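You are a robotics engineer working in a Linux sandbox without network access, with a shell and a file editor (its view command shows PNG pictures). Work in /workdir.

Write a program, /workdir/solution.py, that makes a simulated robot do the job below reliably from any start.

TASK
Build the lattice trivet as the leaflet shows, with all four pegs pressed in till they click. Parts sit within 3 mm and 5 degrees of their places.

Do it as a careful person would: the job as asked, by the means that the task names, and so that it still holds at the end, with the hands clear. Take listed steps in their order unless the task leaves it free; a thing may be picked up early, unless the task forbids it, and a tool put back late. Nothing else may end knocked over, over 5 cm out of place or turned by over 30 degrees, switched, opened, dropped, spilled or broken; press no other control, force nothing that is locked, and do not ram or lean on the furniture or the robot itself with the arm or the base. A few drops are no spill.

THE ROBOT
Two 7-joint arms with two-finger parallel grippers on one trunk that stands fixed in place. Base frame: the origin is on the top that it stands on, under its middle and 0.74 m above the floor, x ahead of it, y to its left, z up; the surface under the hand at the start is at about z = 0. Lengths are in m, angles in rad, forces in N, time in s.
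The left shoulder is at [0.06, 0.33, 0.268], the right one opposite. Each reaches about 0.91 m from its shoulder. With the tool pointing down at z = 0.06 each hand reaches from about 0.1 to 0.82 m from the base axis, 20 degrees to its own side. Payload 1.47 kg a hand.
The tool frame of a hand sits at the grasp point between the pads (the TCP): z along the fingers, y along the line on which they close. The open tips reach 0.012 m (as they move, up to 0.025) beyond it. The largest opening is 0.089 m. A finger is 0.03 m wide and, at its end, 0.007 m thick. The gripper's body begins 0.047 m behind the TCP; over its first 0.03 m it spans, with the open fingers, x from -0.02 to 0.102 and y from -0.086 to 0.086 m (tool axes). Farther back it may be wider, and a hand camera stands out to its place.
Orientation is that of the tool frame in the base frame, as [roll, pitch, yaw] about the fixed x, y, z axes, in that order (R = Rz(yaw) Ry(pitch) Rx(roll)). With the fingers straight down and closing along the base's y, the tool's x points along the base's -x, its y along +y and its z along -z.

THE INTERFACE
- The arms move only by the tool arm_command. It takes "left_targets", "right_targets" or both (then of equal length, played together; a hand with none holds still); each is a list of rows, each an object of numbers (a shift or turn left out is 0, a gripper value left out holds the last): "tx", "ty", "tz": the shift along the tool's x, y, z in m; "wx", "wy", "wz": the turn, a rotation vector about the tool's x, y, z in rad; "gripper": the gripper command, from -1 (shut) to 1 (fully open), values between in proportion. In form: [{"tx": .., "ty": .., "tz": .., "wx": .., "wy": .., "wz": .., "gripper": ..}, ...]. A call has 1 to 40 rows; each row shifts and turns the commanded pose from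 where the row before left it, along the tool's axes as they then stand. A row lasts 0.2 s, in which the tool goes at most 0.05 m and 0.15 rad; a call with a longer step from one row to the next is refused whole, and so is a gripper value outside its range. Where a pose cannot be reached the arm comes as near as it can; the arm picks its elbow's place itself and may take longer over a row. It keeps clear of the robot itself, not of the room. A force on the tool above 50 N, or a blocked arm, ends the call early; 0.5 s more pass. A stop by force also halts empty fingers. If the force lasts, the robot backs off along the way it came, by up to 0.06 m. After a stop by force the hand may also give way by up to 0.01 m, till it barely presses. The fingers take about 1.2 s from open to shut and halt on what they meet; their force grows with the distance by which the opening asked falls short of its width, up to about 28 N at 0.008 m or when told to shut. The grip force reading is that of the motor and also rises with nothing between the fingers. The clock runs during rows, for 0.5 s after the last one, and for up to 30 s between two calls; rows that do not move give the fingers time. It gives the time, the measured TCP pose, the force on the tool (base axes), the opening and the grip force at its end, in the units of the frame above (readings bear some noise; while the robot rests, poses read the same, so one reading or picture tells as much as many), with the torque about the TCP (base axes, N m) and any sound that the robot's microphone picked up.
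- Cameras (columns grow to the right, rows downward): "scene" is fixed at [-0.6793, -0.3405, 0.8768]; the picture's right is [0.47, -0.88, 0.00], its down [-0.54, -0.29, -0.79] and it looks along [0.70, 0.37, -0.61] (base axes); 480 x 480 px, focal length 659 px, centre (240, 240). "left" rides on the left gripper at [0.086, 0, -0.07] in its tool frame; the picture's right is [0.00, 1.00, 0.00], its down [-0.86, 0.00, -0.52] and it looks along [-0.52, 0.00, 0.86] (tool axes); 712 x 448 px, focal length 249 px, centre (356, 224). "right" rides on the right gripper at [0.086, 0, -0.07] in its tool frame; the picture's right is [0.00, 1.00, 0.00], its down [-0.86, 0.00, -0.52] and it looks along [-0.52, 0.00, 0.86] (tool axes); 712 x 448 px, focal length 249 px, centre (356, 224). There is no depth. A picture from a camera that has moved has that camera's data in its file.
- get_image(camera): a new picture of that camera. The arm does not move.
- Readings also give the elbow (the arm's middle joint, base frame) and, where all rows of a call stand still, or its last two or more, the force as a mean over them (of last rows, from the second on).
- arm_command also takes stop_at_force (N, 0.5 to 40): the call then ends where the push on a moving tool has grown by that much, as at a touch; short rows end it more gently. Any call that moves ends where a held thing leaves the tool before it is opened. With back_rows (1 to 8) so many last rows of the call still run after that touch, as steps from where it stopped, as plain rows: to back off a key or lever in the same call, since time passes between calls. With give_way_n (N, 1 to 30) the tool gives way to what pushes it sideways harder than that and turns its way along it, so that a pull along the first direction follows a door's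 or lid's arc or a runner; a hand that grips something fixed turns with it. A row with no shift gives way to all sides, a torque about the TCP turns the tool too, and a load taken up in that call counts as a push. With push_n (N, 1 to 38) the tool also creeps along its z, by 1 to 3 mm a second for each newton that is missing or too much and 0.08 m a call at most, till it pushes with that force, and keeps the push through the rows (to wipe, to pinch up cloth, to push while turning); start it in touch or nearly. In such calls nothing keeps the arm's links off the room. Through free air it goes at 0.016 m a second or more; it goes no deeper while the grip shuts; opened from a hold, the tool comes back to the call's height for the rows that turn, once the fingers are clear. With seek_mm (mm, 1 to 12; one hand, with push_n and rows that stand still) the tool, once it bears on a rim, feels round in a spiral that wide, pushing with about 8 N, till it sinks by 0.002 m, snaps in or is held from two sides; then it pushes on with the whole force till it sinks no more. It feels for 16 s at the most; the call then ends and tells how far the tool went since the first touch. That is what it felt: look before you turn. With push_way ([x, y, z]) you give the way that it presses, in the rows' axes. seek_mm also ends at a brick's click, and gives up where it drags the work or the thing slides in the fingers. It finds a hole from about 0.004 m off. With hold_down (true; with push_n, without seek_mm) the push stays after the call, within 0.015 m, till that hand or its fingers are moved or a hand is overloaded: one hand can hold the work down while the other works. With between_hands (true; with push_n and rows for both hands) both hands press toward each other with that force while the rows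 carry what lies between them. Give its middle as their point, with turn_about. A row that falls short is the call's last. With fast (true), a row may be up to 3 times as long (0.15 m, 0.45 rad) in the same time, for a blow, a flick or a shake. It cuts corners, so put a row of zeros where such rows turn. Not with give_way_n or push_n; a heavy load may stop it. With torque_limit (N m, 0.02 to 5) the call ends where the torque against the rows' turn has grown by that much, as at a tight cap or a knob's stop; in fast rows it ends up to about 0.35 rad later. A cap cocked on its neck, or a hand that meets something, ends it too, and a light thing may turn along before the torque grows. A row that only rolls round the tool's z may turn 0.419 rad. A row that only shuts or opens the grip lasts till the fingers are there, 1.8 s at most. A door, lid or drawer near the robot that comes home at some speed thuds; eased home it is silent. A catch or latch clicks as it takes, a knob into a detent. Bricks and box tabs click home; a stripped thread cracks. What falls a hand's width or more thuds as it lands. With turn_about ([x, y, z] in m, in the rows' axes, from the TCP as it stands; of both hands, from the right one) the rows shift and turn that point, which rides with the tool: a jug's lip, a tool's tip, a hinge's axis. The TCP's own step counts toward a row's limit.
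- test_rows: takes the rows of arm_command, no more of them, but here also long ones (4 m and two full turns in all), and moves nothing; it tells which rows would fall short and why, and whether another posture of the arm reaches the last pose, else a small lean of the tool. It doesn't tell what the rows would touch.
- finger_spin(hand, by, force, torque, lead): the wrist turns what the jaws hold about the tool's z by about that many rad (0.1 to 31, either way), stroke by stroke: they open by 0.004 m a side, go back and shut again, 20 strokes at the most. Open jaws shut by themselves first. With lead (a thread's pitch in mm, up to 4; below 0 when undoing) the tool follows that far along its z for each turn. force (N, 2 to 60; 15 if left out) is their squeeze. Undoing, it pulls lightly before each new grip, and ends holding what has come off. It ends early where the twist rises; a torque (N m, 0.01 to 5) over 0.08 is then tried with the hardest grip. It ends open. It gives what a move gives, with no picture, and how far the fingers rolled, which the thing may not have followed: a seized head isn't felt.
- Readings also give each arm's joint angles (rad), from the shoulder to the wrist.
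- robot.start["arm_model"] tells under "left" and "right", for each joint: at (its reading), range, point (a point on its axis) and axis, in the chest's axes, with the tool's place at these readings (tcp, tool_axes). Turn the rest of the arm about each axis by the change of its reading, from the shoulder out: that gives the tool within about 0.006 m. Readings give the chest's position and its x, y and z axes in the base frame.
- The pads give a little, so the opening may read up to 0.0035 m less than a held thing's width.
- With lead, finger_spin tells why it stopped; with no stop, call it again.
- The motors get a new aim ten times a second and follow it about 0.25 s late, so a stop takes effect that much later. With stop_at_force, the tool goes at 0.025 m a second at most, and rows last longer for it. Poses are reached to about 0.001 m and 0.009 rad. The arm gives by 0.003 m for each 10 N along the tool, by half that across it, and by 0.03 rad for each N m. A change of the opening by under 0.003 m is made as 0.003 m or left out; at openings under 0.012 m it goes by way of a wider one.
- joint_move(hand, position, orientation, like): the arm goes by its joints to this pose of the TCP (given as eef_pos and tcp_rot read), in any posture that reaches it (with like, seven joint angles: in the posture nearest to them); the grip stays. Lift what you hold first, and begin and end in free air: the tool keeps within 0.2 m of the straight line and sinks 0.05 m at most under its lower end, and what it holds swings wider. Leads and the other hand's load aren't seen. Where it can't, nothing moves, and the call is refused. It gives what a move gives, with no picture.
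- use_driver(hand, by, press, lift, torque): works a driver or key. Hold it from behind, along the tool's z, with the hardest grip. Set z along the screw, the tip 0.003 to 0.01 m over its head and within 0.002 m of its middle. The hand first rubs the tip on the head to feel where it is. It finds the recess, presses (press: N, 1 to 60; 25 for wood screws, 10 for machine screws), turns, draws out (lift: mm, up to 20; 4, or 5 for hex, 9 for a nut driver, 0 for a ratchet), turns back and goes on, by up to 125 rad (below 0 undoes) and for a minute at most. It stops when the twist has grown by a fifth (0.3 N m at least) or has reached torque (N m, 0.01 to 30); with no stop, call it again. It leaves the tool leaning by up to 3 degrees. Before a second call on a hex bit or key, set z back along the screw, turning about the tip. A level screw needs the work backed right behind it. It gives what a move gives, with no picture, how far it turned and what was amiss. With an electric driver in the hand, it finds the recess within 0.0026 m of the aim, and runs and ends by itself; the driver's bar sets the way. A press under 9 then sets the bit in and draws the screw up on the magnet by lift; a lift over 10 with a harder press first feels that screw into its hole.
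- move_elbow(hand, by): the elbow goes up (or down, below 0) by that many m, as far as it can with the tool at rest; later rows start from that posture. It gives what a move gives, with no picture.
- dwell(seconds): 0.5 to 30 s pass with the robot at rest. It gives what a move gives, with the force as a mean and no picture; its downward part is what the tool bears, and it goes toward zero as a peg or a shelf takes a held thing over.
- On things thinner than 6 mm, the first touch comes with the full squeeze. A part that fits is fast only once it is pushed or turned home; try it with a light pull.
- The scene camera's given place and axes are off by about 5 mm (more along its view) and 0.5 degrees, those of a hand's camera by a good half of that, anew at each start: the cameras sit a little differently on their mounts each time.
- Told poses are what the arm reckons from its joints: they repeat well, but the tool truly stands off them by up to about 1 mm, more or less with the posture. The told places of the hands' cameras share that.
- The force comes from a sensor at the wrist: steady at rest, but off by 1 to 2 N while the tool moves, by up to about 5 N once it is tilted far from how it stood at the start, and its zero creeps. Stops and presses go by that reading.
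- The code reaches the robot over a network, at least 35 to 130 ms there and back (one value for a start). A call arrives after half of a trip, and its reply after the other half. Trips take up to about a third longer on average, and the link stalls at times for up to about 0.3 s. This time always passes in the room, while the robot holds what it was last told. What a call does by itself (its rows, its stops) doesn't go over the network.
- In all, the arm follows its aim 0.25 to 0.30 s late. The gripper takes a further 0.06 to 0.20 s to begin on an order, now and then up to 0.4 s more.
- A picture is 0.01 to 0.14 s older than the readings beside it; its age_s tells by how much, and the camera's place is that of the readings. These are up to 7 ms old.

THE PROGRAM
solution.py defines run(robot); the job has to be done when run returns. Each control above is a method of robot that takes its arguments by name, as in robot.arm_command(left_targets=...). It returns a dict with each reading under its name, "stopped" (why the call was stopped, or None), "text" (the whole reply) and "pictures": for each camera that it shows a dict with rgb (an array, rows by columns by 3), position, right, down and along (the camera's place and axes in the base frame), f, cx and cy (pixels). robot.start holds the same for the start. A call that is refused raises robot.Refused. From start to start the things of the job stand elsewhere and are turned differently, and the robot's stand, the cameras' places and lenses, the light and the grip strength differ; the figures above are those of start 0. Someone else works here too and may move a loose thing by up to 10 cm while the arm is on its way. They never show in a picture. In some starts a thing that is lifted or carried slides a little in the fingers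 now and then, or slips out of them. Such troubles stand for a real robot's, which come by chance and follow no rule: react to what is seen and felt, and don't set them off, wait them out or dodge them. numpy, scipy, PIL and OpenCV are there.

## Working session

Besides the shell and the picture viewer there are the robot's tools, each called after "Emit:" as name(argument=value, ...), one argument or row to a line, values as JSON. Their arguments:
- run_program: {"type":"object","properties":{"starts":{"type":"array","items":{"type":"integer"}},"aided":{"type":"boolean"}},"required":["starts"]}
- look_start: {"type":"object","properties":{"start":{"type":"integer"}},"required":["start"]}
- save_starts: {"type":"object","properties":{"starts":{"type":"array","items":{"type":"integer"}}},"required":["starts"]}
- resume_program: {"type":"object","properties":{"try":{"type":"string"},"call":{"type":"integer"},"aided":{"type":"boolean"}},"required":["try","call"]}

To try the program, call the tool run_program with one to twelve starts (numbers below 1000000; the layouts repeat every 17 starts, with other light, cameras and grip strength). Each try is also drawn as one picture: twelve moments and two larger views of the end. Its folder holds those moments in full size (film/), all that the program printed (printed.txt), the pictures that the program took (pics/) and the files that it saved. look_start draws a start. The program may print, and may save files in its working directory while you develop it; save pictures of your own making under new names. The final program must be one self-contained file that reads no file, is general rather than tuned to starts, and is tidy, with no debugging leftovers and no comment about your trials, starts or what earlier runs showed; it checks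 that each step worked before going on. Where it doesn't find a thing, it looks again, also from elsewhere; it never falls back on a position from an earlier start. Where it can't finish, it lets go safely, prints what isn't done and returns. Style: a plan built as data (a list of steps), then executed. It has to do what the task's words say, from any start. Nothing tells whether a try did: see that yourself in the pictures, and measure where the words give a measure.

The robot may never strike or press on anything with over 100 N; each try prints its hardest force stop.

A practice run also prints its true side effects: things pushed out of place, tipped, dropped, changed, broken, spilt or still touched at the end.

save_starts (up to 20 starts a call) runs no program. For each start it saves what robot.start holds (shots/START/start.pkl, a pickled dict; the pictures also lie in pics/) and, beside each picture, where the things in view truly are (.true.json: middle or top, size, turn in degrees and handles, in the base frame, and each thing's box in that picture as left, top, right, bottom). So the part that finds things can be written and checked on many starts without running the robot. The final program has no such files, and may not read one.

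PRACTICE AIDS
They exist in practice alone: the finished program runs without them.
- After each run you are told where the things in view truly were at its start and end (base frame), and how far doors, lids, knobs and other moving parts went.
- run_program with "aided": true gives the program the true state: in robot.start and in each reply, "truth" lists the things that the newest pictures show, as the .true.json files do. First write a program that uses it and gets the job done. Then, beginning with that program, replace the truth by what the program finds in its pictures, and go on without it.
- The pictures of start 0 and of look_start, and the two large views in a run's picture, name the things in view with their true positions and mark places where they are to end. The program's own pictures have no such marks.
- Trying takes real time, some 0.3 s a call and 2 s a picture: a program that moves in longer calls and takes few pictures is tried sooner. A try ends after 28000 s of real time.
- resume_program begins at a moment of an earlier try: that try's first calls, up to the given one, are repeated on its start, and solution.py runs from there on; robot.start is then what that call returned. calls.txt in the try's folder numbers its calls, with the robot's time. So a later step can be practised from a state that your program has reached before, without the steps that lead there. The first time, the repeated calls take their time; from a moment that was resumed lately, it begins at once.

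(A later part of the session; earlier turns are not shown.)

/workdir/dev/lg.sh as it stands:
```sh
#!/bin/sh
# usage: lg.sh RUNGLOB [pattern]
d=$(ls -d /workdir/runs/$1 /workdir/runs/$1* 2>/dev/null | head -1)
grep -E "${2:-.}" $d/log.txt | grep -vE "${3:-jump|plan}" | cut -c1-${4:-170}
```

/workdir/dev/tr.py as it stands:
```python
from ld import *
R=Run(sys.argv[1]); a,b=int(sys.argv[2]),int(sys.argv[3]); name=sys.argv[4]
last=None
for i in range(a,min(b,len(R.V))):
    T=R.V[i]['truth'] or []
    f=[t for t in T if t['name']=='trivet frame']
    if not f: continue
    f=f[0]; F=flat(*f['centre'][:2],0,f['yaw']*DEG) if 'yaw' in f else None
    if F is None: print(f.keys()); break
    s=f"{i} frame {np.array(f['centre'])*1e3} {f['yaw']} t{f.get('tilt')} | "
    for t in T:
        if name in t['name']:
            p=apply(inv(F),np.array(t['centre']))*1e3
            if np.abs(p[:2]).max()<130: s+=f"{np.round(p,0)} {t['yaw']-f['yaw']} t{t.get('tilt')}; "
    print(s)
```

Emit:
run_program(
  starts=[3,4,5,6,8,9,10,15,16,12],
  aided=true,
)

```text
start 3: the program ran to its end; ended at 1212 s after 1005 calls; force stops 0; side effects: none; picture: runs/028_start3/film.png
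truly, at the start (base frame, m): trivet frame middle [0.257, 0.103, 0.013], turned -146.0 degrees; dark slat middle [0.406, 0.184, 0.01], turned -31.0 degrees; pale slat middle [0.196, -0.041, 0.01], turned -46.0 degrees; dark slat middle [0.418, 0.261, 0.01], turned -41.0 degrees; pale slat middle [0.159, -0.078, 0.01], turned -45.0 degrees; dark slat middle [0.475, 0.265, 0.01], turned -48.0 degrees; pale slat middle [0.146, -0.12, 0.01], turned -47.0 degrees; dark slat middle [0.521, 0.282, 0.01], turned -42.0 degrees; pale slat middle [0.094, -0.115, 0.01], turned -45.0 degrees; keeper bar middle [0.544, 0.358, 0.005], turned -26.0 degrees; keeper bar middle [0.042, -0.154, 0.005], turned -65.0 degrees; black peg middle [0.473, 0.028, 0.019], turned -144.0 degrees; black peg middle [0.433, -0.001, 0.019], turned -144.0 degrees; black peg middle [0.392, -0.031, 0.019], turned -144.0 degrees; black peg middle [0.352, -0.061, 0.019], turned -144.0 degrees; lattice trivet leaflet middle [0.56, -0.083, 0.133], turned -136.0 degrees
truly, at the end (base frame, m): trivet frame middle [0.262, 0.102, 0.013], turned -146.0 degrees; dark slat middle [0.288, 0.062, 0.016], turned 34.0 degrees; pale slat middle [0.222, 0.075, 0.016], turned -56.0 degrees; dark slat middle [0.271, 0.089, 0.016], turned -146.0 degrees; pale slat middle [0.248, 0.093, 0.016], turned -56.0 degrees; dark slat middle [0.253, 0.116, 0.016], turned -146.0 degrees; pale slat middle [0.275, 0.111, 0.016], turned -56.0 degrees; dark slat middle [0.235, 0.142, 0.016], turned 34.0 degrees; pale slat middle [0.302, 0.129, 0.016], turned -56.0 degrees; keeper bar middle [0.31, 0.031, 0.021], turned 34.0 degrees; keeper bar middle [0.214, 0.174, 0.021], turned -147.0 degrees; black peg middle [0.352, 0.222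, 0.008], turned 68.0 degrees; black peg middle [0.381, 0.079, 0.021], turned 169.0 degrees; black peg middle [0.143, 0.126, 0.021], turned -102.0 degrees; black peg middle [0.238, -0.017, 0.021], turned 124.0 degrees; lattice trivet leaflet middle [0.56, -0.083, 0.133], turned -136.0 degrees
press in peg 4: the part is not to be seen in its place
press in peg 4: no hand can carry the part
press in peg 4: no hand can carry the part
press in peg 4: no hand can carry the part
press in peg 4: no hand can carry the part
Not done: press in peg 4, check the trivet, stand back
real 1590 views 182

start 4: the program ran to its end; ended at 786 s after 734 calls; force stops 0; side effects: none; picture: runs/028_start4/film.png
truly, at the start (base frame, m): trivet frame middle [0.275, 0.1, 0.013], turned -118.0 degrees; dark slat middle [0.392, 0.219, 0.01], turned -51.0 degrees; pale slat middle [0.176, -0.009, 0.01], turned -43.0 degrees; dark slat middle [0.434, 0.25, 0.01], turned -47.0 degrees; pale slat middle [0.188, -0.088, 0.01], turned -36.0 degrees; dark slat middle [0.438, 0.298, 0.01], turned -52.0 degrees; pale slat middle [0.121, -0.094, 0.01], turned -40.0 degrees; dark slat middle [0.464, 0.335, 0.01], turned -49.0 degrees; pale slat middle [0.108, -0.13, 0.01], turned -45.0 degrees; keeper bar middle [0.589, 0.332, 0.005], turned -67.0 degrees; keeper bar middle [0.098, -0.218, 0.005], turned -68.0 degrees; black peg middle [0.493, 0.089, 0.019], turned -135.0 degrees; black peg middle [0.457, 0.054, 0.019], turned -135.0 degrees; black peg middle [0.421, 0.018, 0.019], turned -135.0 degrees; black peg middle [0.386, -0.017, 0.019], turned -135.0 degrees; lattice trivet leaflet middle [0.558, -0.06, 0.133], turned -133.0 degrees
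truly, at the end (base frame, m): trivet frame middle [0.28, 0.101, 0.013], turned -118.0 degrees; dark slat middle [0.322, 0.079, 0.016], turned -118.0 degrees; pale slat middle [0.257, 0.059, 0.016], turned -28.0 degrees; dark slat middle [0.294, 0.093, 0.016], turned -118.0 degrees; pale slat middle [0.272, 0.087, 0.016], turned -28.0 degrees; dark slat middle [0.265, 0.108, 0.016], turned -118.0 degrees; pale slat middle [0.287, 0.115, 0.016], turned -28.0 degrees; dark slat middle [0.237, 0.123, 0.016], turned 62.0 degrees; pale slat middle [0.302, 0.143, 0.016], turned -28.0 degrees; keeper bar middle [0.356, 0.061, 0.021], turned -118.0 degrees; keeper bar middle [0.204, 0.141, 0.021], turned 62.0 degrees; black peg middle [0.396, 0.137, 0.021], turned -163.0 degrees; black peg middle [0.244, 0.217, 0.021], turned -165.0 degrees; black peg middle [0.164, 0.065, 0.021], turned -94.0 degrees; black peg middle [0.316, -0.015, 0.021], turned -118.0 degrees; lattice trivet leaflet middle [0.558, -0.06, 0.133], turned -133.0 degrees
real 1063 views 98

start 5: the program ran to its end; ended at 1209 s after 994 calls; force stops 0; side effects: none; picture: runs/028_start5/film.png
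truly, at the start (base frame, m): trivet frame middle [0.314, 0.167, 0.013], turned -125.0 degrees; dark slat middle [0.438, 0.237, 0.01], turned -45.0 degrees; pale slat middle [0.206, 0.035, 0.01], turned -44.0 degrees; dark slat middle [0.412, 0.321, 0.01], turned -49.0 degrees; pale slat middle [0.198, -0.038, 0.01], turned -50.0 degrees; dark slat middle [0.463, 0.338, 0.01], turned -52.0 degrees; pale slat middle [0.202, -0.111, 0.01], turned -44.0 degrees; dark slat middle [0.523, 0.335, 0.01], turned -49.0 degrees; pale slat middle [0.129, -0.08, 0.01], turned -45.0 degrees; keeper bar middle [0.547, 0.398, 0.005], turned -50.0 degrees; keeper bar middle [0.098, -0.153, 0.005], turned -21.0 degrees; black peg middle [0.475, 0.051, 0.019], turned -146.0 degrees; black peg middle [0.434, 0.023, 0.019], turned -146.0 degrees; black peg middle [0.393, -0.006, 0.019], turned -146.0 degrees; black peg middle [0.352, -0.034, 0.019], turned -146.0 degrees; lattice trivet leaflet middle [0.551, -0.083, 0.133], turned -136.0 degrees
truly, at the end (base frame, m): trivet frame middle [0.315, 0.166, 0.013], turned -125.0 degrees; dark slat middle [0.354, 0.139, 0.016], turned -125.0 degrees; pale slat middle [0.287, 0.127, 0.016], turned -35.0 degrees; dark slat middle [0.328, 0.157, 0.016], turned -125.0 degrees; pale slat middle [0.306, 0.153, 0.016], turned -35.0 degrees; dark slat middle [0.302, 0.176, 0.016], turned -125.0 degrees; pale slat middle [0.324, 0.18, 0.016], turned -35.0 degrees; dark slat middle [0.276, 0.194, 0.016], turned -125.0 degrees; pale slat middle [0.342, 0.206, 0.016], turned -35.0 degrees; keeper bar middle [0.386, 0.117, 0.021], turned 55.0 degrees; keeper bar middle [0.244, 0.217, 0.021], turned -124.0 degrees; black peg middle [0.223,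 0.292, 0.006], turned -147.0 degrees; black peg middle [0.336, 0.047, 0.021], turned -125.0 degrees; black peg middle [0.195, 0.146, 0.021], turned -124.0 degrees; black peg middle [0.435, 0.187, 0.021], turned -125.0 degrees; lattice trivet leaflet middle [0.551, -0.083, 0.133], turned -136.0 degrees
press in peg 4: the part is not to be seen in its place
press in peg 4: no hand can carry the part
press in peg 4: no hand can carry the part
press in peg 4: no hand can carry the part
press in peg 4: no hand can carry the part
Not done: press in peg 4, check the trivet, stand back
real 1531 views 182

start 6: the program ran to its end; ended at 815 s after 658 calls; force stops 1, the hardest at 50 N; side effects: none; picture: runs/028_start6/film.png
truly, at the start (base frame, m): trivet frame middle [0.257, 0.116, 0.013], turned -143.0 degrees; dark slat middle [0.405, 0.176, 0.01], turned -59.0 degrees; pale slat middle [0.162, 0.025, 0.01], turned -48.0 degrees; dark slat middle [0.441, 0.229, 0.01], turned -43.0 degrees; pale slat middle [0.114, -0.013, 0.01], turned -47.0 degrees; dark slat middle [0.533, 0.185, 0.01], turned -42.0 degrees; pale slat middle [0.132, -0.096, 0.01], turned -51.0 degrees; dark slat middle [0.501, 0.28, 0.01], turned -39.0 degrees; pale slat middle [0.093, -0.112, 0.01], turned -49.0 degrees; keeper bar middle [0.503, 0.351, 0.005], turned -52.0 degrees; keeper bar middle [0.08, -0.199, 0.005], turned -67.0 degrees; black peg middle [0.429, 0.011, 0.019], turned -142.0 degrees; black peg middle [0.389, -0.02, 0.019], turned -142.0 degrees; black peg middle [0.35, -0.051, 0.019], turned -142.0 degrees; black peg middle [0.311, -0.081, 0.019], turned -142.0 degrees; lattice trivet leaflet middle [0.496, -0.157, 0.133], turned -138.0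 degrees
truly, at the end (base frame, m): trivet frame middle [0.252, 0.1, 0.013], turned -144.0 degrees; dark slat middle [0.224, 0.139, 0.016], turned -144.0 degrees; pale slat middle [0.291, 0.128, 0.016], turned -54.0 degrees; dark slat middle [0.242, 0.113, 0.016], turned -144.0 degrees; pale slat middle [0.213, 0.072, 0.016], turned -54.0 degrees; dark slat middle [0.261, 0.087, 0.016], turned 36.0 degrees; pale slat middle [0.265, 0.11, 0.016], turned -54.0 degrees; dark slat middle [0.28, 0.061, 0.016], turned -144.0 degrees; pale slat middle [0.239, 0.091, 0.016], turned -54.0 degrees; keeper bar middle [0.204, 0.175, 0.021], turned 36.0 degrees; keeper bar middle [0.08, -0.199, 0.005], turned -67.0 degrees; black peg middle [0.429, 0.011, 0.019], turned -142.0 degrees; black peg middle [0.389, -0.02, 0.019], turned -142.0 degrees; black peg middle [0.35, -0.051, 0.019], turned -142.0 degrees; black peg middle [0.311, -0.081, 0.019], turned -142.0 degrees; lattice trivet leaflet middle [0.496, -0.157, 0.133], turned -138.0 degrees
lay keeper 1: the part is not where it was
lay keeper 2: the left arm stopped (left hand): the force on the tool passed its limit at 50 N (the readings are from after the stop); the commanded pose is now the measured one
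lay keeper 2: the part does not sit in its place
lay keeper 2: the part does not sit in its place
lay keeper 2: the part does not sit in its place
lay keeper 2: the part does not sit in its place
Not done: lay keeper 2, start peg 1, start peg 2, start peg 3, start peg 4, press in peg 1, press in peg 2, press in peg 3, press in peg 4, check the trivet, stand back
real 1026 views 113

start 8: the program ran to its end; ended at 712 s after 589 calls; force stops 0; side effects: none; picture: runs/028_start8/film.png
truly, at the start (base frame, m): trivet frame middle [0.27, 0.091, 0.013], turned -122.0 degrees; dark slat middle [0.331, 0.252, 0.01], turned -32.0 degrees; pale slat middle [0.175, -0.018, 0.01], turned -46.0 degrees; dark slat middle [0.405, 0.274, 0.01], turned -48.0 degrees; pale slat middle [0.148, -0.049, 0.01], turned -45.0 degrees; dark slat middle [0.495, 0.253, 0.01], turned -44.0 degrees; pale slat middle [0.115, -0.09, 0.01], turned -44.0 degrees; dark slat middle [0.537, 0.261, 0.01], turned -42.0 degrees; pale slat middle [0.101, -0.161, 0.01], turned -39.0 degrees; keeper bar middle [0.636, 0.249, 0.005], turned -32.0 degrees; keeper bar middle [0.064, -0.218, 0.005], turned -47.0 degrees; black peg middle [0.406, -0.021, 0.019], turned -132.0 degrees; black peg middle [0.372, -0.058, 0.019], turned -132.0 degrees; black peg middle [0.339, -0.095, 0.019], turned -132.0 degrees; black peg middle [0.305, -0.132, 0.019], turned -132.0 degrees; lattice trivet leaflet middle [0.521, -0.15, 0.133], turned -135.0 degrees
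truly, at the end (base frame, m): trivet frame middle [0.272, 0.091, 0.013], turned -122.0 degrees; dark slat middle [0.314, 0.066, 0.016], turned -122.0 degrees; pale slat middle [0.247, 0.05, 0.016], turned -32.0 degrees; dark slat middle [0.286, 0.083, 0.016], turned -122.0 degrees; pale slat middle [0.264, 0.078, 0.016], turned -32.0 degrees; dark slat middle [0.259, 0.099, 0.016], turned -122.0 degrees; pale slat middle [0.281, 0.105, 0.016], turned -32.0 degrees; dark slat middle [0.232, 0.116, 0.016], turned -122.0 degrees; pale slat middle [0.298, 0.132, 0.016], turned 148.0 degrees; keeper bar middle [0.458, 0.085, 0.005], turned -101.0 degrees; keeper bar middle [0.064, -0.218, 0.005], turned -47.0 degrees; black peg middle [0.406, -0.021, 0.019], turned -132.0 degrees; black peg middle [0.372, -0.058, 0.019], turned -132.0 degrees; black peg middle [0.339, -0.095, 0.019], turned -132.0 degrees; black peg middle [0.305, -0.132, 0.019], turned -132.0 degrees; lattice trivet leaflet middle [0.521, -0.15, 0.133], turned -135.0 degrees
lay keeper 1: the left arm stopped (left hand): the held thing left the tool; the commanded pose is now the measured one
lay keeper 1: the part does not sit in its place
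lay keeper 1: the part does not sit in its place
lay keeper 1: the part does not sit in its place
lay keeper 1: the part does not sit in its place
Not done: lay keeper 1, lay keeper 2, start peg 1, start peg 2, start peg 3, start peg 4, press in peg 1, press in peg 2, press in peg 3, press in peg 4, check the trivet, stand back
real 869 views 96

start 9: the program ran to its end; ended at 1128 s after 897 calls; force stops 0; side effects: none; picture: runs/028_start9/film.png
truly, at the start (base frame, m): trivet frame middle [0.263, 0.107, 0.013], turned -127.0 degrees; dark slat middle [0.339, 0.242, 0.01], turned -30.0 degrees; pale slat middle [0.183, -0.014, 0.01], turned -38.0 degrees; dark slat middle [0.485, 0.179, 0.01], turned -39.0 degrees; pale slat middle [0.146, -0.037, 0.01], turned -47.0 degrees; dark slat middle [0.464, 0.256, 0.01], turned -48.0 degrees; pale slat middle [0.121, -0.102, 0.01], turned -44.0 degrees; dark slat middle [0.449, 0.355, 0.01], turned -48.0 degrees; pale slat middle [0.093, -0.125, 0.01], turned -43.0 degrees; keeper bar middle [0.583, 0.341, 0.005], turned -23.0 degrees; keeper bar middle [-0.01, -0.097, 0.005], turned -44.0 degrees; black peg middle [0.391, -0.015, 0.019], turned -137.0 degrees; black peg middle [0.354, -0.049, 0.019], turned -137.0 degrees; black peg middle [0.317, -0.083, 0.019], turned -137.0 degrees; black peg middle [0.281, -0.117, 0.019], turned -137.0 degrees; lattice trivet leaflet middle [0.552, -0.087, 0.133], turned -140.0 degrees
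truly, at the end (base frame, m): trivet frame middle [0.265, 0.107, 0.013], turned -127.0 degrees; dark slat middle [0.227, 0.136, 0.016], turned -127.0 degrees; pale slat middle [0.294, 0.145, 0.016], turned -37.0 degrees; dark slat middle [0.253, 0.116, 0.016], turned -127.0 degrees; pale slat middle [0.275, 0.12, 0.016], turned -37.0 degrees; dark slat middle [0.278, 0.097, 0.016], turned -127.0 degrees; pale slat middle [0.256, 0.094, 0.016], turned -37.0 degrees; dark slat middle [0.304, 0.078, 0.016], turned -127.0 degrees; pale slat middle [0.236, 0.068, 0.016], turned -37.0 degrees; keeper bar middle [0.197, 0.159, 0.021], turned 53.0 degrees; keeper bar middle [0.335, 0.054, 0.021], turned 53.0 degrees; black peg middle [0.249, 0.227, 0.021], turned -127.0 degrees; black peg middle [0.145, 0.09, 0.021], turned -82.0 degrees; black peg middle [0.282, -0.014, 0.021], turned 7.0 degrees; black peg middle [0.386, 0.123, 0.022], turned -82.0 degrees; lattice trivet leaflet middle [0.552, -0.087, 0.133], turned -140.0 degrees
start peg 1: the frame is not where it was
press in peg 1: the frame is not where it was
press in peg 2: the part is not to be seen in its place
press in peg 2: the peg does not go home
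real 1485 views 142

start 10: the program ran to its end; ended at 813 s after 748 calls; force stops 0; side effects: none; picture: runs/028_start10/film.png
truly, at the start (base frame, m): trivet frame middle [0.3, 0.1, 0.013], turned -123.0 degrees; dark slat middle [0.403, 0.2, 0.01], turned -44.0 degrees; pale slat middle [0.215, -0.017, 0.01], turned -38.0 degrees; dark slat middle [0.454, 0.211, 0.01], turned -45.0 degrees; pale slat middle [0.147, -0.019, 0.01], turned -47.0 degrees; dark slat middle [0.504, 0.227, 0.01], turned -41.0 degrees; pale slat middle [0.136, -0.077, 0.01], turned -49.0 degrees; dark slat middle [0.555, 0.246, 0.01], turned -37.0 degrees; pale slat middle [0.135, -0.136, 0.01], turned -41.0 degrees; keeper bar middle [0.595, 0.287, 0.005], turned -56.0 degrees; keeper bar middle [0.085, -0.185, 0.005], turned -36.0 degrees; black peg middle [0.475, 0.066, 0.019], turned -136.0 degrees; black peg middle [0.438, 0.032, 0.019], turned -136.0 degrees; black peg middle [0.402, -0.003, 0.019], turned -136.0 degrees; black peg middle [0.366, -0.037, 0.019], turned -136.0 degrees; lattice trivet leaflet middle [0.545, -0.08, 0.133], turned -138.0 degrees
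truly, at the end (base frame, m): trivet frame middle [0.303, 0.096, 0.013], turned -122.0 degrees; dark slat middle [0.262, 0.122, 0.016], turned -122.0 degrees; pale slat middle [0.329, 0.137, 0.016], turned -32.0 degrees; dark slat middle [0.289, 0.105, 0.016], turned -122.0 degrees; pale slat middle [0.312, 0.11, 0.016], turned -32.0 degrees; dark slat middle [0.316, 0.087, 0.016], turned -122.0 degrees; pale slat middle [0.295, 0.083, 0.016], turned -32.0 degrees; dark slat middle [0.344, 0.071, 0.016], turned -122.0 degrees; pale slat middle [0.277, 0.056, 0.016], turned -32.0 degrees; keeper bar middle [0.23, 0.142, 0.021], turned -122.0 degrees; keeper bar middle [0.375, 0.05, 0.021], turned 58.0 degrees; black peg middle [0.276, 0.215, 0.021], turned -122.0 degrees; black peg middle [0.184, 0.07, 0.021], turned -122.0 degrees; black peg middle [0.33, -0.022, 0.021], turned -122.0 degrees; black peg middle [0.422, 0.123, 0.021], turned -122.0 degrees; lattice trivet leaflet middle [0.545, -0.08, 0.133], turned -138.0 degrees
real 1190 views 98

start 15: the program ran to its end; ended at 851 s after 759 calls; force stops 0; side effects: none; picture: runs/028_start15/film.png
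truly, at the start (base frame, m): trivet frame middle [0.301, 0.094, 0.013], turned -123.0 degrees; dark slat middle [0.429, 0.17, 0.01], turned -38.0 degrees; pale slat middle [0.193, -0.017, 0.01], turned -32.0 degrees; dark slat middle [0.42, 0.239, 0.01], turned -42.0 degrees; pale slat middle [0.144, -0.05, 0.01], turned -42.0 degrees; dark slat middle [0.473, 0.268, 0.01], turned -41.0 degrees; pale slat middle [0.152, -0.126, 0.01], turned -41.0 degrees; dark slat middle [0.498, 0.293, 0.01], turned -46.0 degrees; pale slat middle [0.088, -0.122, 0.01], turned -48.0 degrees; keeper bar middle [0.548, 0.355, 0.005], turned -12.0 degrees; keeper bar middle [0.044, -0.156, 0.005], turned -48.0 degrees; black peg middle [0.407, -0.014, 0.019], turned -135.0 degrees; black peg middle [0.372, -0.049, 0.019], turned -135.0 degrees; black peg middle [0.336, -0.084, 0.019], turned -135.0 degrees; black peg middle [0.301, -0.119, 0.019], turned -135.0 degrees; lattice trivet leaflet middle [0.57, -0.048, 0.133], turned -136.0 degrees
truly, at the end (base frame, m): trivet frame middle [0.302, 0.092, 0.013], turned -123.0 degrees; dark slat middle [0.343, 0.066, 0.016], turned -123.0 degrees; pale slat middle [0.276, 0.051, 0.016], turned -32.0 degrees; dark slat middle [0.316, 0.084, 0.016], turned -123.0 degrees; pale slat middle [0.294, 0.078, 0.016], turned -33.0 degrees; dark slat middle [0.289, 0.101, 0.016], turned -123.0 degrees; pale slat middle [0.311, 0.106, 0.016], turned -33.0 degrees; dark slat middle [0.262, 0.118, 0.016], turned -123.0 degrees; pale slat middle [0.328, 0.133, 0.016], turned -33.0 degrees; keeper bar middle [0.375, 0.046, 0.021], turned -123.0 degrees; keeper bar middle [0.23, 0.138, 0.021], turned 57.0 degrees; black peg middle [0.421,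 0.118, 0.021], turned 11.0 degrees; black peg middle [0.276, 0.21, 0.021], turned 147.0 degrees; black peg middle [0.183, 0.066, 0.021], turned -33.0 degrees; black peg middle [0.328, -0.027, 0.021], turned -78.0 degrees; peg block middle [0.354, -0.066, 0.009], turned -135.0 degrees
press in peg 4: the frame is not where it was
real 1135 views 105

start 16: the program ran to its end; ended at 933 s after 820 calls; force stops 0; side effects: none; picture: runs/028_start16/film.png
truly, at the start (base frame, m): trivet frame middle [0.291, 0.133, 0.013], turned -142.0 degrees; dark slat middle [0.451, 0.2, 0.01], turned -36.0 degrees; pale slat middle [0.209, 0.022, 0.01], turned -41.0 degrees; dark slat middle [0.498, 0.235, 0.01], turned -52.0 degrees; pale slat middle [0.188, -0.028, 0.01], turned -41.0 degrees; dark slat middle [0.533, 0.259, 0.01], turned -50.0 degrees; pale slat middle [0.139, -0.032, 0.01], turned -48.0 degrees; dark slat middle [0.563, 0.33, 0.01], turned -34.0 degrees; pale slat middle [0.14, -0.081, 0.01], turned -41.0 degrees; keeper bar middle [0.55, 0.436, 0.005], turned -40.0 degrees; keeper bar middle [0.176, -0.179, 0.005], turned -41.0 degrees; black peg middle [0.411, 0.024, 0.019], turned -127.0 degrees; black peg middle [0.38, -0.016, 0.019], turned -127.0 degrees; black peg middle [0.35, -0.056, 0.019], turned -127.0 degrees; black peg middle [0.32, -0.096, 0.019], turned -127.0 degrees; peg block middle [0.365, -0.036, 0.009], turned -127.0 degrees
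truly, at the end (base frame, m): trivet frame middle [0.292, 0.126, 0.013], turned -142.0 degrees; dark slat middle [0.322, 0.089, 0.016], turned -142.0 degrees; pale slat middle [0.255, 0.097, 0.016], turned -52.0 degrees; dark slat middle [0.302, 0.114, 0.016], turned -142.0 degrees; pale slat middle [0.28, 0.117, 0.016], turned -52.0 degrees; dark slat middle [0.282, 0.139, 0.016], turned -142.0 degrees; pale slat middle [0.33, 0.156, 0.016], turned -52.0 degrees; dark slat middle [0.262, 0.164, 0.016], turned -142.0 degrees; pale slat middle [0.305, 0.137, 0.016], turned -52.0 degrees; keeper bar middle [0.239, 0.194, 0.021], turned -142.0 degrees; keeper bar middle [0.345, 0.059, 0.021], turned 38.0 degrees; black peg middle [0.278, 0.005, 0.021], turned -141.0 degrees; black peg middle [0.171, 0.14, 0.021], turned -97.0 degrees; black peg middle [0.413, 0.112, 0.021], turned -130.0 degrees; black peg middle [0.306, 0.247, 0.021], turned -142.0 degrees; peg block middle [0.365, -0.036, 0.009], turned -127.0 degrees
press in peg 3: the part is not to be seen in its place
press in peg 3: the peg does not go home
real 1307 views 121

start 12: the program ran to its end; ended at 635 s after 473 calls; force stops 0; side effects: none; picture: runs/028_start12/film.png
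truly, at the start (base frame, m): trivet frame middle [0.207, 0.187, 0.013], turned -90.0 degrees; dark slat middle [0.233, 0.355, 0.01], turned -14.0 degrees; pale slat middle [0.201, 0.059, 0.01], turned 3.0 degrees; dark slat middle [0.2, 0.429, 0.01], turned -4.0 degrees; pale slat middle [0.199, 0.02, 0.01], turned -3.0 degrees; dark slat middle [0.175, 0.473, 0.01], turned -4.0 degrees; pale slat middle [0.178, -0.02, 0.01], turned 4.0 degrees; dark slat middle [0.193, 0.503, 0.01], turned 0.0 degrees; pale slat middle [0.168, -0.067, 0.01], turned -2.0 degrees; keeper bar middle [0.126, 0.573, 0.005], turned -24.0 degrees; keeper bar middle [0.108, -0.153, 0.005], turned -25.0 degrees; black peg middle [0.356, 0.193, 0.019], turned -84.0 degrees; black peg middle [0.361, 0.143, 0.019], turned -84.0 degrees; black peg middle [0.366, 0.093, 0.019], turned -84.0 degrees; black peg middle [0.371, 0.044, 0.019], turned -84.0 degrees; lattice trivet leaflet middle [0.507, 0.225, 0.133], turned -88.0 degrees
truly, at the end (base frame, m): trivet frame middle [0.207, 0.189, 0.013], turned -90.0 degrees; dark slat middle [0.255, 0.188, 0.016], turned 90.0 degrees; pale slat middle [0.201, 0.059, 0.01], turned 3.0 degrees; dark slat middle [0.2, 0.429, 0.01], turned -4.0 degrees; pale slat middle [0.199, 0.02, 0.01], turned -3.0 degrees; dark slat middle [0.175, 0.473, 0.01], turned -4.0 degrees; pale slat middle [0.178, -0.02, 0.01], turned 4.0 degrees; dark slat middle [0.223, 0.189, 0.016], turned -90.0 degrees; pale slat middle [0.168, -0.067, 0.01], turned -2.0 degrees; keeper bar middle [0.126, 0.573, 0.005], turned -24.0 degrees; keeper bar middle [0.108, -0.153, 0.005], turned -25.0 degrees; black peg middle [0.356, 0.193, 0.019], turned -84.0 degrees; black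 peg middle [0.361, 0.143, 0.019], turned -84.0 degrees; black peg middle [0.366, 0.093, 0.019], turned -84.0 degrees; black peg middle [0.371, 0.044, 0.019], turned -84.0 degrees
lay dark slat 3: no hand can carry the part
lay dark slat 3: no hand can carry the part
lay dark slat 3: no hand can carry the part
lay dark slat 3: no hand can carry the part
lay dark slat 3: no hand can carry the part
Not done: lay dark slat 3, lay dark slat 4, lay pale slat 1, lay pale slat 2, lay pale slat 3, make room for the pegs, lay pale slat 4, lay keeper 1, lay keeper 2, start peg 1, start peg 2, start peg 3, start peg 4, press in peg 1, press in peg 2, press in peg 3, press in peg 4, check the trivet, stand back
real 835 views 71
```

```bash
cd /workdir; for s in 3 5; do sh dev/lg.sh 028_start$s . 'jump|plan|held|frame|see|grip|STEP lay' 120 | awk '/STEP start peg 1/{f=1} /recover0/{exit} f' | grep -vE '\] press (8|13|17) '| cut -c1-100; echo; done
```

```text
[67|497] STEP start peg 1
[71|520] hole 1 [ 0.14 -0.51 20.    0.   -0.   -0.  ]
[71|523] entered [-0.5 -1.4  3.4] [ 0.3  -0.06 14.92  4.87 -1.17 -1.36]
[71|524] pushed [-0.6 -0.4  4.8] [ 0.26 -0.22 11.82  1.68 -3.17 -1.37]
[72|534] in place press in peg 1 0.815 [-0.58 -0.88 11.49 -0.    0.01 -0.  ]
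[72|534] STEP start peg 2
[76|557] hole 1 [-0.34 -0.46 20.    0.    0.    0.  ]
[76|560] entered [ 0.1 -0.5  2.5] [-0.72 -0.07 14.57 -1.38 -1.29 -0.86]
[76|561] pushed [-0.2 -1.6  7.8] [-0.59 -0.03 12.87  0.62  0.72 -0.85]
[77|569] in place press in peg 2 0.7839 [ 2.29  2.06 15.46  0.    0.02 -0.  ]
[77|569] STEP start peg 3
[81|592] hole 1 [-0.6   0.53 20.   -0.   -0.01 -0.  ]
[81|595] entered [-0.8 -1.5  3. ] [-0.61  0.48 14.74 -1.31  0.95 -4.24]
[81|597] pushed [1.  0.  3.8] [-0.42  0.58 10.44 -2.49  3.96 -4.22]
[82|613] in place press in peg 3 0.96 [-1.16 -0.95  8.51  0.03 -0.   -0.  ]
[82|613] STEP start peg 4
[86|636] hole 1 [-0.44 -0.2  20.   -0.    0.    0.  ]
[86|639] entered [ 0.2 -0.7  2.2] [-0.65 -0.1  15.23 -2.08  0.83  3.34]
[86|640] pushed [-0.9 -2.5  8. ] [-0.88 -0.43 13.63 -2.08  2.83  3.34]
[87|648] in place press in peg 4 0.4854 [-2.36  0.06 16.02 -0.02 -0.06 -0.  ]
[87|648] STEP press in peg 1
[88|655] in place press in peg 1 0.7411 [ 1.44  2.1  14.47 -0.02  0.    0.  ]
[88|661]    ! arm_command  {'heard': 'snap'}
[88|661] press 21 -0.1371 [-1.7 -1.8 20.7]
[89|667] in place press in peg 1 0.9033 [ 0.16  0.38  0.49 -0.01  0.02 -0.  ]
[89|667] STEP press in peg 2
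[90|674] in place press in peg 2 0.8168 [ 2.42  2.23 15.96  0.01  0.05  0.  ]
[90|680] press 21 5.145 [-0.1 -1.9 19.9]
[90|681] press 25 4.646 [-0.8 -1.  24.2]
[90|682]    ! arm_command  {'heard': 'snap'}
[90|682] press 29 0.04615 [-0.9 -1.7 29.9]
[91|688] in place press in peg 2 0.8407 [ 0.02  0.25  0.5  -0.02 -0.   -0.  ]
[91|688] STEP press in peg 3
[92|695] in place press in peg 3 0.9608 [-0.05 -0.9   9.99  0.02  0.    0.  ]
[92|700]    ! arm_command  {'heard': 'snap'}
[92|701] press 21 0.1113 [-1.6 -1.8 21.3]
[93|707] in place press in peg 3 0.7447 [ 2.06  0.12  3.   -0.01  0.01  0.  ]
[93|707] STEP press in peg 4
[94|714] in place press in peg 4 -0.03977 [-0.39 -1.89 16.98  0.02  0.05 -0.  ]

[67|489] STEP start peg 1
[71|512] hole 1 [ 1.27  0.97 19.99 -0.    0.01 -0.  ]
[71|515] entered [ 0.4 -0.2 -0.1] [ 1.02  1.12 17.29 -0.73  1.45 -1.85]
[71|517] pushed [-0.1 -1.3  3.5] [ 0.38  0.08 10.19 -0.73  1.45 -1.85]
[72|527] in place press in peg 1 0.96 [ 0.28 -0.75  8.99  0.    0.01  0.  ]
[72|527] STEP start peg 2
[76|550] hole 1 [-5.2  -0.95 20.    0.    0.   -0.  ]
[76|553] entered [ 0.3 -0.1 -0.3] [-5.73 -0.81 14.01  2.55  0.86  1.82]
[76|555] pushed [1.5 0.6 4. ] [-1.49  0.25 11.31  2.55 -4.14  1.84]
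[77|567] in place press in peg 2 0.7905 [ 2.38 -1.07 11.98  0.03  0.02 -0.  ]
[77|567] STEP start peg 3
[81|590] hole 1 [-0.24  0.34 20.   -0.    0.01 -0.  ]
[81|593] entered [ 0.5 -0.5  1.3] [ 0.23  0.51 15.14  0.84  1.25  4.29]
[81|594] pushed [-0.2 -0.8  6.6] [ 0.2   0.36 13.03  0.83  4.25  4.3 ]
[82|602] in place press in peg 3 0.3636 [ 2.46 -2.43 -0.01  0.    0.01  0.  ]
[82|602] STEP start peg 4
[86|627] hole 1 [-0.27 -4.23 19.99  0.    0.02  0.  ]
[86|630] entered [ 0.6 -0.1 -0.5] [-0.39 -4.27 14.42  1.91 -0.04  2.1 ]
[86|632] pushed [-0.1 -1.3  6.8] [-0.19 -0.55 13.23 -0.08  3.96  2.12]
[87|640] in place press in peg 4 0.7368 [-2.28  0.51 13.51  0.02 -0.01 -0.  ]
[87|640] STEP press in peg 1
[88|647] in place press in peg 1 0.8627 [ 0.75 -0.8   9.49 -0.03 -0.    0.  ]
[88|653]    ! arm_command  {'heard': 'snap'}
[89|660] in place press in peg 1 0.565 [ 0.85 -0.45  0.99  0.01  0.03 -0.  ]
[89|660] STEP press in peg 2
[90|667] in place press in peg 2 0.86 [-0.28  0.23  8.48  0.01  0.03  0.  ]
[90|673]    ! arm_command  {'heard': 'snap'}
[90|673] press 21 -0.5067 [ 0.1  0.1 16.2]
[91|679] in place press in peg 2 0.7083 [ 2.73 -0.08  3.98  0.02  0.03 -0.  ]
[91|679] STEP press in peg 3
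[92|686] in place press in peg 3 0.9592 [-1.95 -0.71 11.02  0.01  0.   -0.  ]
[92|692] press 21 3.926 [-0.9 -1.7 20.6]
[92|693]    ! arm_command  {'heard': 'snap'}
[92|693] press 25 -0.574 [-0.9 -1.7 24.3]
[93|699] in place press in peg 3 0.91 [ 1.79 -0.15  2.99 -0.03 -0.01  0.  ]
[93|699] STEP press in peg 4
[94|706] in place press in peg 4 0.3199 [ 0.67 -1.21  0.5  -0.   -0.01  0.  ]
```

```bash
cd /workdir/dev; python tr.py 028_start3 81 95 peg | cut -c1-210; python tr.py 028_start5 81 95 peg | cut -c1-210
```

```text
81 frame [262. 102.  13.] -146.0 t0 | [-85.  86.  31.] 314.0 t2; [ 85. -86.  34.] 45.0 t3; [86. 85. 32.] 270.0 t1; 
82 frame [262. 102.  13.] -146.0 t0 | [-85.  86.  31.] 314.0 t2; [ 85. -86.  34.] 45.0 t3; [86. 85. 32.] 270.0 t1; 
83 frame [262. 102.  13.] -146.0 t0 | [-85.  86.  31.] 314.0 t2; [ 85. -86.  34.] 45.0 t3; [86. 85. 32.] 270.0 t1; 
84 frame [262. 102.  13.] -146.0 t0 | [-85. -85.  76.] 315.0 t1; [-85.  86.  31.] 314.0 t2; [ 85. -86.  34.] 45.0 t3; [86. 85. 32.] 270.0 t1; 
85 frame [262. 102.  13.] -146.0 t0 | [-86. -86.  54.] 314.0 t1; [-85.  86.  31.] 314.0 t2; [ 85. -86.  34.] 45.0 t3; [86. 85. 32.] 270.0 t1; 
86 frame [262. 102.  13.] -146.0 t0 | [-85. -86.  36.] 315.0 t6; [-86.  86.  31.] 314.0 t2; [ 85. -86.  34.] 45.0 t3; [86. 85. 32.] 270.0 t1; 
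87 frame [262. 102.  13.] -146.0 t0 | [-85. -86.  36.] 315.0 t6; [-86.  86.  31.] 314.0 t2; [ 85. -86.  34.] 45.0 t3; [86. 85. 32.] 270.0 t1; 
88 frame [262. 102.  13.] -146.0 t0 | [-85. -86.  36.] 315.0 t6; [-86.  86.  31.] 315.0 t2; [ 85. -86.  34.] 45.0 t3; [86. 85. 21.] 270.0 t0; 
89 frame [262. 102.  13.] -146.0 t0 | [-85. -86.  36.] 315.0 t6; [-86.  86.  31.] 315.0 t2; [ 85. -86.  34.] 45.0 t3; [86. 85. 21.] 270.0 t0; 
90 frame [262. 102.  13.] -146.0 t0 | [-86.  86.  31.] 314.0 t2; [ 85. -86.  21.] 45.0 t0; [86. 85. 21.] 270.0 t0; 
91 frame [262. 102.  13.] -146.0 t0 | [-86.  86.  31.] 314.0 t2; [ 85. -86.  21.] 45.0 t0; [86. 85. 21.] 270.0 t0; 
92 frame [262. 102.  13.] -146.0 t0 | [-86.  86.  21.] 315.0 t0; [ 85. -86.  21.] 44.0 t0; [86. 85. 21.] 270.0 t0; 
93 frame [262. 102.  13.] -146.0 t0 | [-86.  86.  21.] 315.0 t0; [ 85. -86.  21.] 44.0 t0; [86. 85. 21.] 270.0 t0; 
94 frame [262. 102.  13.] -146.0 t0 | [-86.  86.  21.] 315.0 t0; [ 85. -86.  21.] 44.0 t0; [86. 85. 21.] 270.0 t0; 
81 frame [315. 166.  13.] -125.0 t0 | [85. 85. 31.] 0.0 t3; [ 85. -86.  32.] 0.0 t5; [-86.  86.  34.] 0.0 t1; 
82 frame [315. 166.  13.] -125.0 t0 | [85. 85. 31.] 0.0 t3; [ 85. -86.  32.] 0.0 t5; [-86.  86.  34.] 0.0 t1; 
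83 frame [315. 166.  13.] -125.0 t0 | [85. 85. 31.] 0.0 t3; [ 85. -86.  32.] 0.0 t5; [-86.  86.  34.] 0.0 t1; 
84 frame [315. 166.  13.] -125.0 t0 | [-85. -85.  73.] -45.0 t1; [85. 85. 31.] 0.0 t3; [ 85. -86.  32.] 0.0 t5; [-86.  86.  34.] 0.0 t1; 
85 frame [315. 166.  13.] -125.0 t0 | [-85. -85.  54.] -45.0 t0; [85. 85. 31.] 0.0 t3; [ 85. -86.  32.] 0.0 t5; [-86.  86.  34.] 0.0 t1; 
86 frame [315. 166.  13.] -125.0 t0 | [-86. -86.  36.] -45.0 t3; [85. 85. 31.] 0.0 t3; [ 84. -87.  32.] 0.0 t5; [-86.  86.  34.] 0.0 t1; 
87 frame [315. 166.  13.] -125.0 t0 | [-86. -86.  36.] -45.0 t3; [85. 85. 31.] 0.0 t3; [ 84. -87.  32.] 0.0 t5; [-86.  86.  34.] 0.0 t1; 
88 frame [315. 166.  13.] -125.0 t0 | [-86. -86.  36.] -45.0 t3; [85. 85. 21.] 0.0 t0; [ 84. -87.  32.] 0.0 t5; [-86.  86.  34.] 0.0 t1; 
89 frame [315. 166.  13.] -125.0 t0 | [-86. -86.  36.] -45.0 t3; [85. 85. 21.] 0.0 t0; [ 84. -87.  32.] 0.0 t5; [-86.  86.  34.] 0.0 t1; 
90 frame [315. 166.  13.] -125.0 t0 | [85. 85. 21.] 0.0 t0; [ 85. -87.  21.] 1.0 t0; [-86.  86.  34.] 0.0 t1; 
91 frame [315. 166.  13.] -125.0 t0 | [85. 85. 21.] 0.0 t0; [ 85. -87.  21.] 1.0 t0; [-86.  86.  34.] 0.0 t1; 
92 frame [315. 166.  13.] -125.0 t0 | [85. 85. 21.] 0.0 t0; [ 85. -87.  21.] 1.0 t0; [-86.  86.  21.] 0.0 t0; 
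93 frame [315. 166.  13.] -125.0 t0 | [85. 85. 21.] 0.0 t0; [ 85. -87.  21.] 1.0 t0; [-86.  86.  21.] 0.0 t0; 
94 frame [315. 166.  13.] -125.0 t0 | [85. 85. 21.] 0.0 t0; [ 85. -87.  21.] 1.0 t0; [-86.  86.  21.] 0.0 t0; 
```

```bash
cd /workdir; for s in 9 16 15; do sh dev/lg.sh 028_start$s . 'jump|plan|held|see|grip|STEP lay|in place lay|refind|found' 120 | awk '/STEP start peg 1/{f=1} /check the/{exit} f' | grep -E 'pushed|TROUBLE|STEP press|snap|press (8|38)|frame \(\(0\.[0-5]'| cut -c1-100; echo; done
```

```text
[71|526] pushed [-0.1 -0.2  6.8] [-0.59 -0.93 12.03 -2.3   2.95  0.63]
[72|534] TROUBLE the frame is not where it was
[86|594] pushed [-3.9  2.2 10.3] [ 0.2   0.16  7.84  0.93 -3.25 -0.36]
[91|633] pushed [ 0.6 -0.2  3.8] [-0.7   0.08  7.63 -3.21  0.84 -3.77]
[96|666] pushed [-0.5 -0.6  3.6] [-0.07 -0.39  7.48  1.64 -2.96 -3.39]
[97|674] STEP press in peg 1
[98|681] TROUBLE the frame is not where it was
[108|713] STEP press in peg 1
[109|726] press 8 12.43 [ 0.  -0.2  7.6]
[109|731]    ! arm_command  {'heard': 'snap'}
[110|737] STEP press in peg 2
[121|776] STEP press in peg 2
[122|786] press 8 10.54 [-2.2  0.6 10.5]
[122|793] press 38 9.356 [-1.7  0.3 37.9]
[122|794] press 38 9.267 [-1.6 -0.3 39.2]
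[123|800] TROUBLE the peg does not go home
[133|832] STEP press in peg 2
[134|842] press 8 9.019 [-1.1  0.4  7. ]
[134|845]    ! arm_command  {'heard': 'snap'}
[135|851] STEP press in peg 3
[136|861] press 8 7.068 [-1.5 -2.1  9.2]
[136|863]    ! arm_command  {'heard': 'snap'}
[137|869] STEP press in peg 4
[138|879] press 8 6.283 [-1.6  0.   6.7]
[138|881]    ! arm_command  {'heard': 'snap'}

[71|521] pushed [ 1.1 -0.8  5.4] [-0.84  0.15 11.85 -2.66 -1.8   3.06]
[76|557] pushed [-0.2  0.1  3.9] [ 0.31 -0.47  9.2  -0.31 -0.93 -3.26]
[81|592] pushed [-0.2 -0.8  6.4] [ 0.07  0.4  13.1  -1.52  0.31  1.9 ]
[86|627] pushed [ 0.  -1.5  7.1] [-0.05  0.8  15.03  1.98  2.02 -2.06]
[87|635] STEP press in peg 1
[88|645] press 8 8.073 [ 0.2 -0.2  5.6]
[88|648]    ! arm_command  {'heard': 'snap'}
[89|655] STEP press in peg 2
[90|665] press 8 7.034 [-0.3 -1.1  6.2]
[90|667]    ! arm_command  {'heard': 'snap'}
[91|673] STEP press in peg 3
[102|712] STEP press in peg 3
[103|722] press 8 11.36 [-1.2  1.2  8.6]
[103|729] press 38 10.69 [-0.3  0.2 36.9]
[103|730] press 38 10.5 [-1.1  0.4 39.3]
[104|736] TROUBLE the peg does not go home
[114|769] STEP press in peg 3
[115|779] press 8 11.34 [0.9 0.4 7.6]
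[115|783]    ! arm_command  {'heard': 'snap'}
[116|789] STEP press in peg 4
[117|799] press 8 14.05 [-0.3 -1.4  8.2]
[117|804]    ! arm_command  {'heard': 'snap'}

[67|499] pushed [-0.6 -0.5  4.5] [-0.6   0.64 11.07  7.11  1.3  -3.77]
[72|540] pushed [-1.   0.2  7.5] [-0.76  0.79 14.1  -4.19 -0.5  -4.49]
[77|576] pushed [-1.  -0.7  4.6] [-0.54 -0.2   9.42  1.65  0.87 -3.88]
[82|618] pushed [-1.1 -0.6  4.3] [-0.37 -1.13  6.42  3.89 -3.08  0.2 ]
[83|629] STEP press in peg 1
[84|639] press 8 8.4 [-0.9 -1.6  6.3]
[84|642]    ! arm_command  {'heard': 'snap'}
[85|648] STEP press in peg 2
[86|659] press 8 13.03 [ 0.8 -1.6  8. ]
[86|664]    ! arm_command  {'heard': 'snap'}
[87|670] STEP press in peg 3
[88|680] press 8 7.599 [-0.4  0.1  4.4]
[88|683]    ! arm_command  {'heard': 'snap'}
[89|689] STEP press in peg 4
[90|696] TROUBLE the frame is not where it was
[100|728] STEP press in peg 4
[101|741] press 8 6.454 [-0.8 -2.2  6.5]
[101|743]    ! arm_command  {'heard': 'snap'}
```

```bash
cd /workdir/dev; python tr.py 028_start9 107 136 peg | cut -c1-190 | awk '{k=$0; sub(/^[0-9]+ /,"",k); if(k!=l)print; l=k}';python tr.py 028_start9 107 136 keeper | cut -c1-190 | awk '{k=$0; sub(/^[0-9]+ /,"",k); if(k!=l)print; l=k}'; python tr.py 028_start16 85 116 peg | cut -c1-190 | awk '{k=$0; sub(/^[0-9]+ /,"",k); if(k!=l)print; l=k}'; cd ..; for s in 3 4 5 9 10 15 16; do sh dev/lg.sh 028_start$s 'STEP press|\] press [0-9]+ |snap' zz 200| awk '/STEP press/{f=1; printf "\n"; next} /snap/{printf "S "} f&&/\] press/{printf "%s:%.1f ",$3,$4}'; done
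```

```text
107 frame [265. 106.  13.] -127.0 t0 | [-87. -86.  34.] 0.0 t2; [ 85. -86.  29.] 45.0 t3; [86. 86. 29.] 134.0 t1; [-86.  91.  31.] 44.0 t0; 
109 frame [265. 107.  13.] -127.0 t0 | [-86. -85.  21.] 0.0 t0; [ 86. -86.  29.] 45.0 t3; [86. 86. 29.] 134.0 t1; [-85.  91.  31.] 44.0 t0; 
122 frame [265. 106.  13.] -127.0 t0 | [-87. -86.  21.] 0.0 t0; [ 85. -86.  29.] 45.0 t3; [86. 86. 29.] 134.0 t1; [-86.  88.  31.] 45.0 t9; 
134 frame [265. 106.  13.] -127.0 t0 | [-87. -86.  21.] 0.0 t0; [ 85. -86.  29.] 45.0 t3; [86. 86. 29.] 134.0 t1; [-86.  86.  22.] 45.0 t1; 
107 frame [265. 106.  13.] -127.0 t0 | [ -1. -87.  21.] 180.0 t0; [-1. 88. 21.] 179.0 t0; 
109 frame [265. 107.  13.] -127.0 t0 | [ -1. -86.  21.] 180.0 t0; [-0. 89. 21.] 179.0 t0; 
122 frame [265. 106.  13.] -127.0 t0 | [ -1. -86.  21.] 180.0 t0; [ 0. 86. 21.] 180.0 t0; 
134 frame [265. 106.  13.] -127.0 t0 | [ -1. -86.  21.] 180.0 t0; [-1. 87. 21.] 180.0 t0; 
85 frame [293. 132.  13.] -142.0 t0 | [86. 86. 32.] 0.0 t1; [ 86. -86.  30.] 45.0 t0; [-85.  87.  36.] 0.0 t5; [-84. -85.  54.] 0.0 t1; 
86 frame [293. 132.  13.] -142.0 t0 | [86. 86. 32.] 0.0 t1; [ 85. -86.  30.] 45.0 t0; [-85.  94.  34.] 2.0 t20; [-86. -85.  34.] 0.0 t2; 
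88 frame [293. 132.  13.] -142.0 t0 | [86. 86. 21.] 0.0 t1; [ 85. -86.  30.] 45.0 t0; [-85.  94.  34.] 2.0 t20; [-86. -85.  34.] 0.0 t2; 
90 frame [293. 132.  13.] -142.0 t0 | [86. 86. 21.] 0.0 t1; [ 85. -86.  21.] 45.0 t0; [-85.  93.  31.] 12.0 t13; [-86. -85.  34.] 0.0 t2; 
103 frame [293. 132.  13.] -142.0 t0 | [86. 86. 21.] 0.0 t0; [ 85. -86.  21.] 45.0 t0; [-84.  89.  31.] 14.0 t11; [-86. -85.  34.] 0.0 t2; 
115 frame [293. 132.  13.] -142.0 t0 | [86. 86. 21.] 0.0 t0; [ 85. -86.  21.] 45.0 t0; [-85.  87.  21.] 12.0 t0; [-86. -85.  34.] 0.0 t2; 

8:8.3 13:5.3 17:3.1 S 21:-0.1 
8:13.4 13:7.2 17:5.9 21:5.1 25:4.6 S 29:0.0 
8:7.6 13:5.3 S 17:1.6 21:0.1 





8:7.6 13:5.5 17:2.3 S 21:0.2 
8:9.7 13:6.5 17:5.6 S 21:0.6 
8:6.3 13:4.0 S 17:-0.6 
8:13.8 13:13.7 17:7.3 21:4.7 S 25:-0.3 
8:6.6 13:4.0 S 17:-0.7 
8:7.9 13:6.0 17:4.5 S 21:-0.5 
8:8.4 13:5.6 17:4.6 21:3.9 S 25:-0.6 






8:12.4 13:6.7 17:4.8 21:4.0 25:3.6 S 29:-1.3 

8:10.5 13:10.2 17:10.0 21:9.7 25:9.6 29:9.6 33:9.5 38:9.4 38:9.3 
8:9.0 13:7.9 17:5.5 S 21:0.9 
8:7.1 13:5.1 S 17:-0.0 
8:6.3 13:4.6 S 17:0.1 
8:11.7 13:5.6 17:4.4 21:3.9 25:3.1 S 29:-1.4 
8:11.1 13:6.5 17:4.3 S 21:-0.5 
8:6.9 13:3.6 S 17:0.6 
8:6.3 13:4.6 17:3.6 S 21:-1.4 
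8:8.4 13:6.0 17:5.2 S 21:0.6 
8:13.0 13:7.3 17:6.0 21:5.5 25:4.7 S 29:-0.1 
8:7.6 13:5.1 17:4.2 S 21:-0.5 

8:6.5 13:4.6 S 17:-0.5 
8:8.1 13:5.0 17:4.2 S 21:-0.7 
8:7.0 13:5.1 S 17:0.0 

8:11.4 13:11.3 17:11.1 21:11.0 25:10.9 29:10.8 33:10.7 38:10.7 38:10.5 
8:11.3 13:11.1 17:10.8 21:7.6 S 25:0.9 
8:14.1 13:7.8 17:6.7 21:6.2 25:5.7 S 29:1.2 
```

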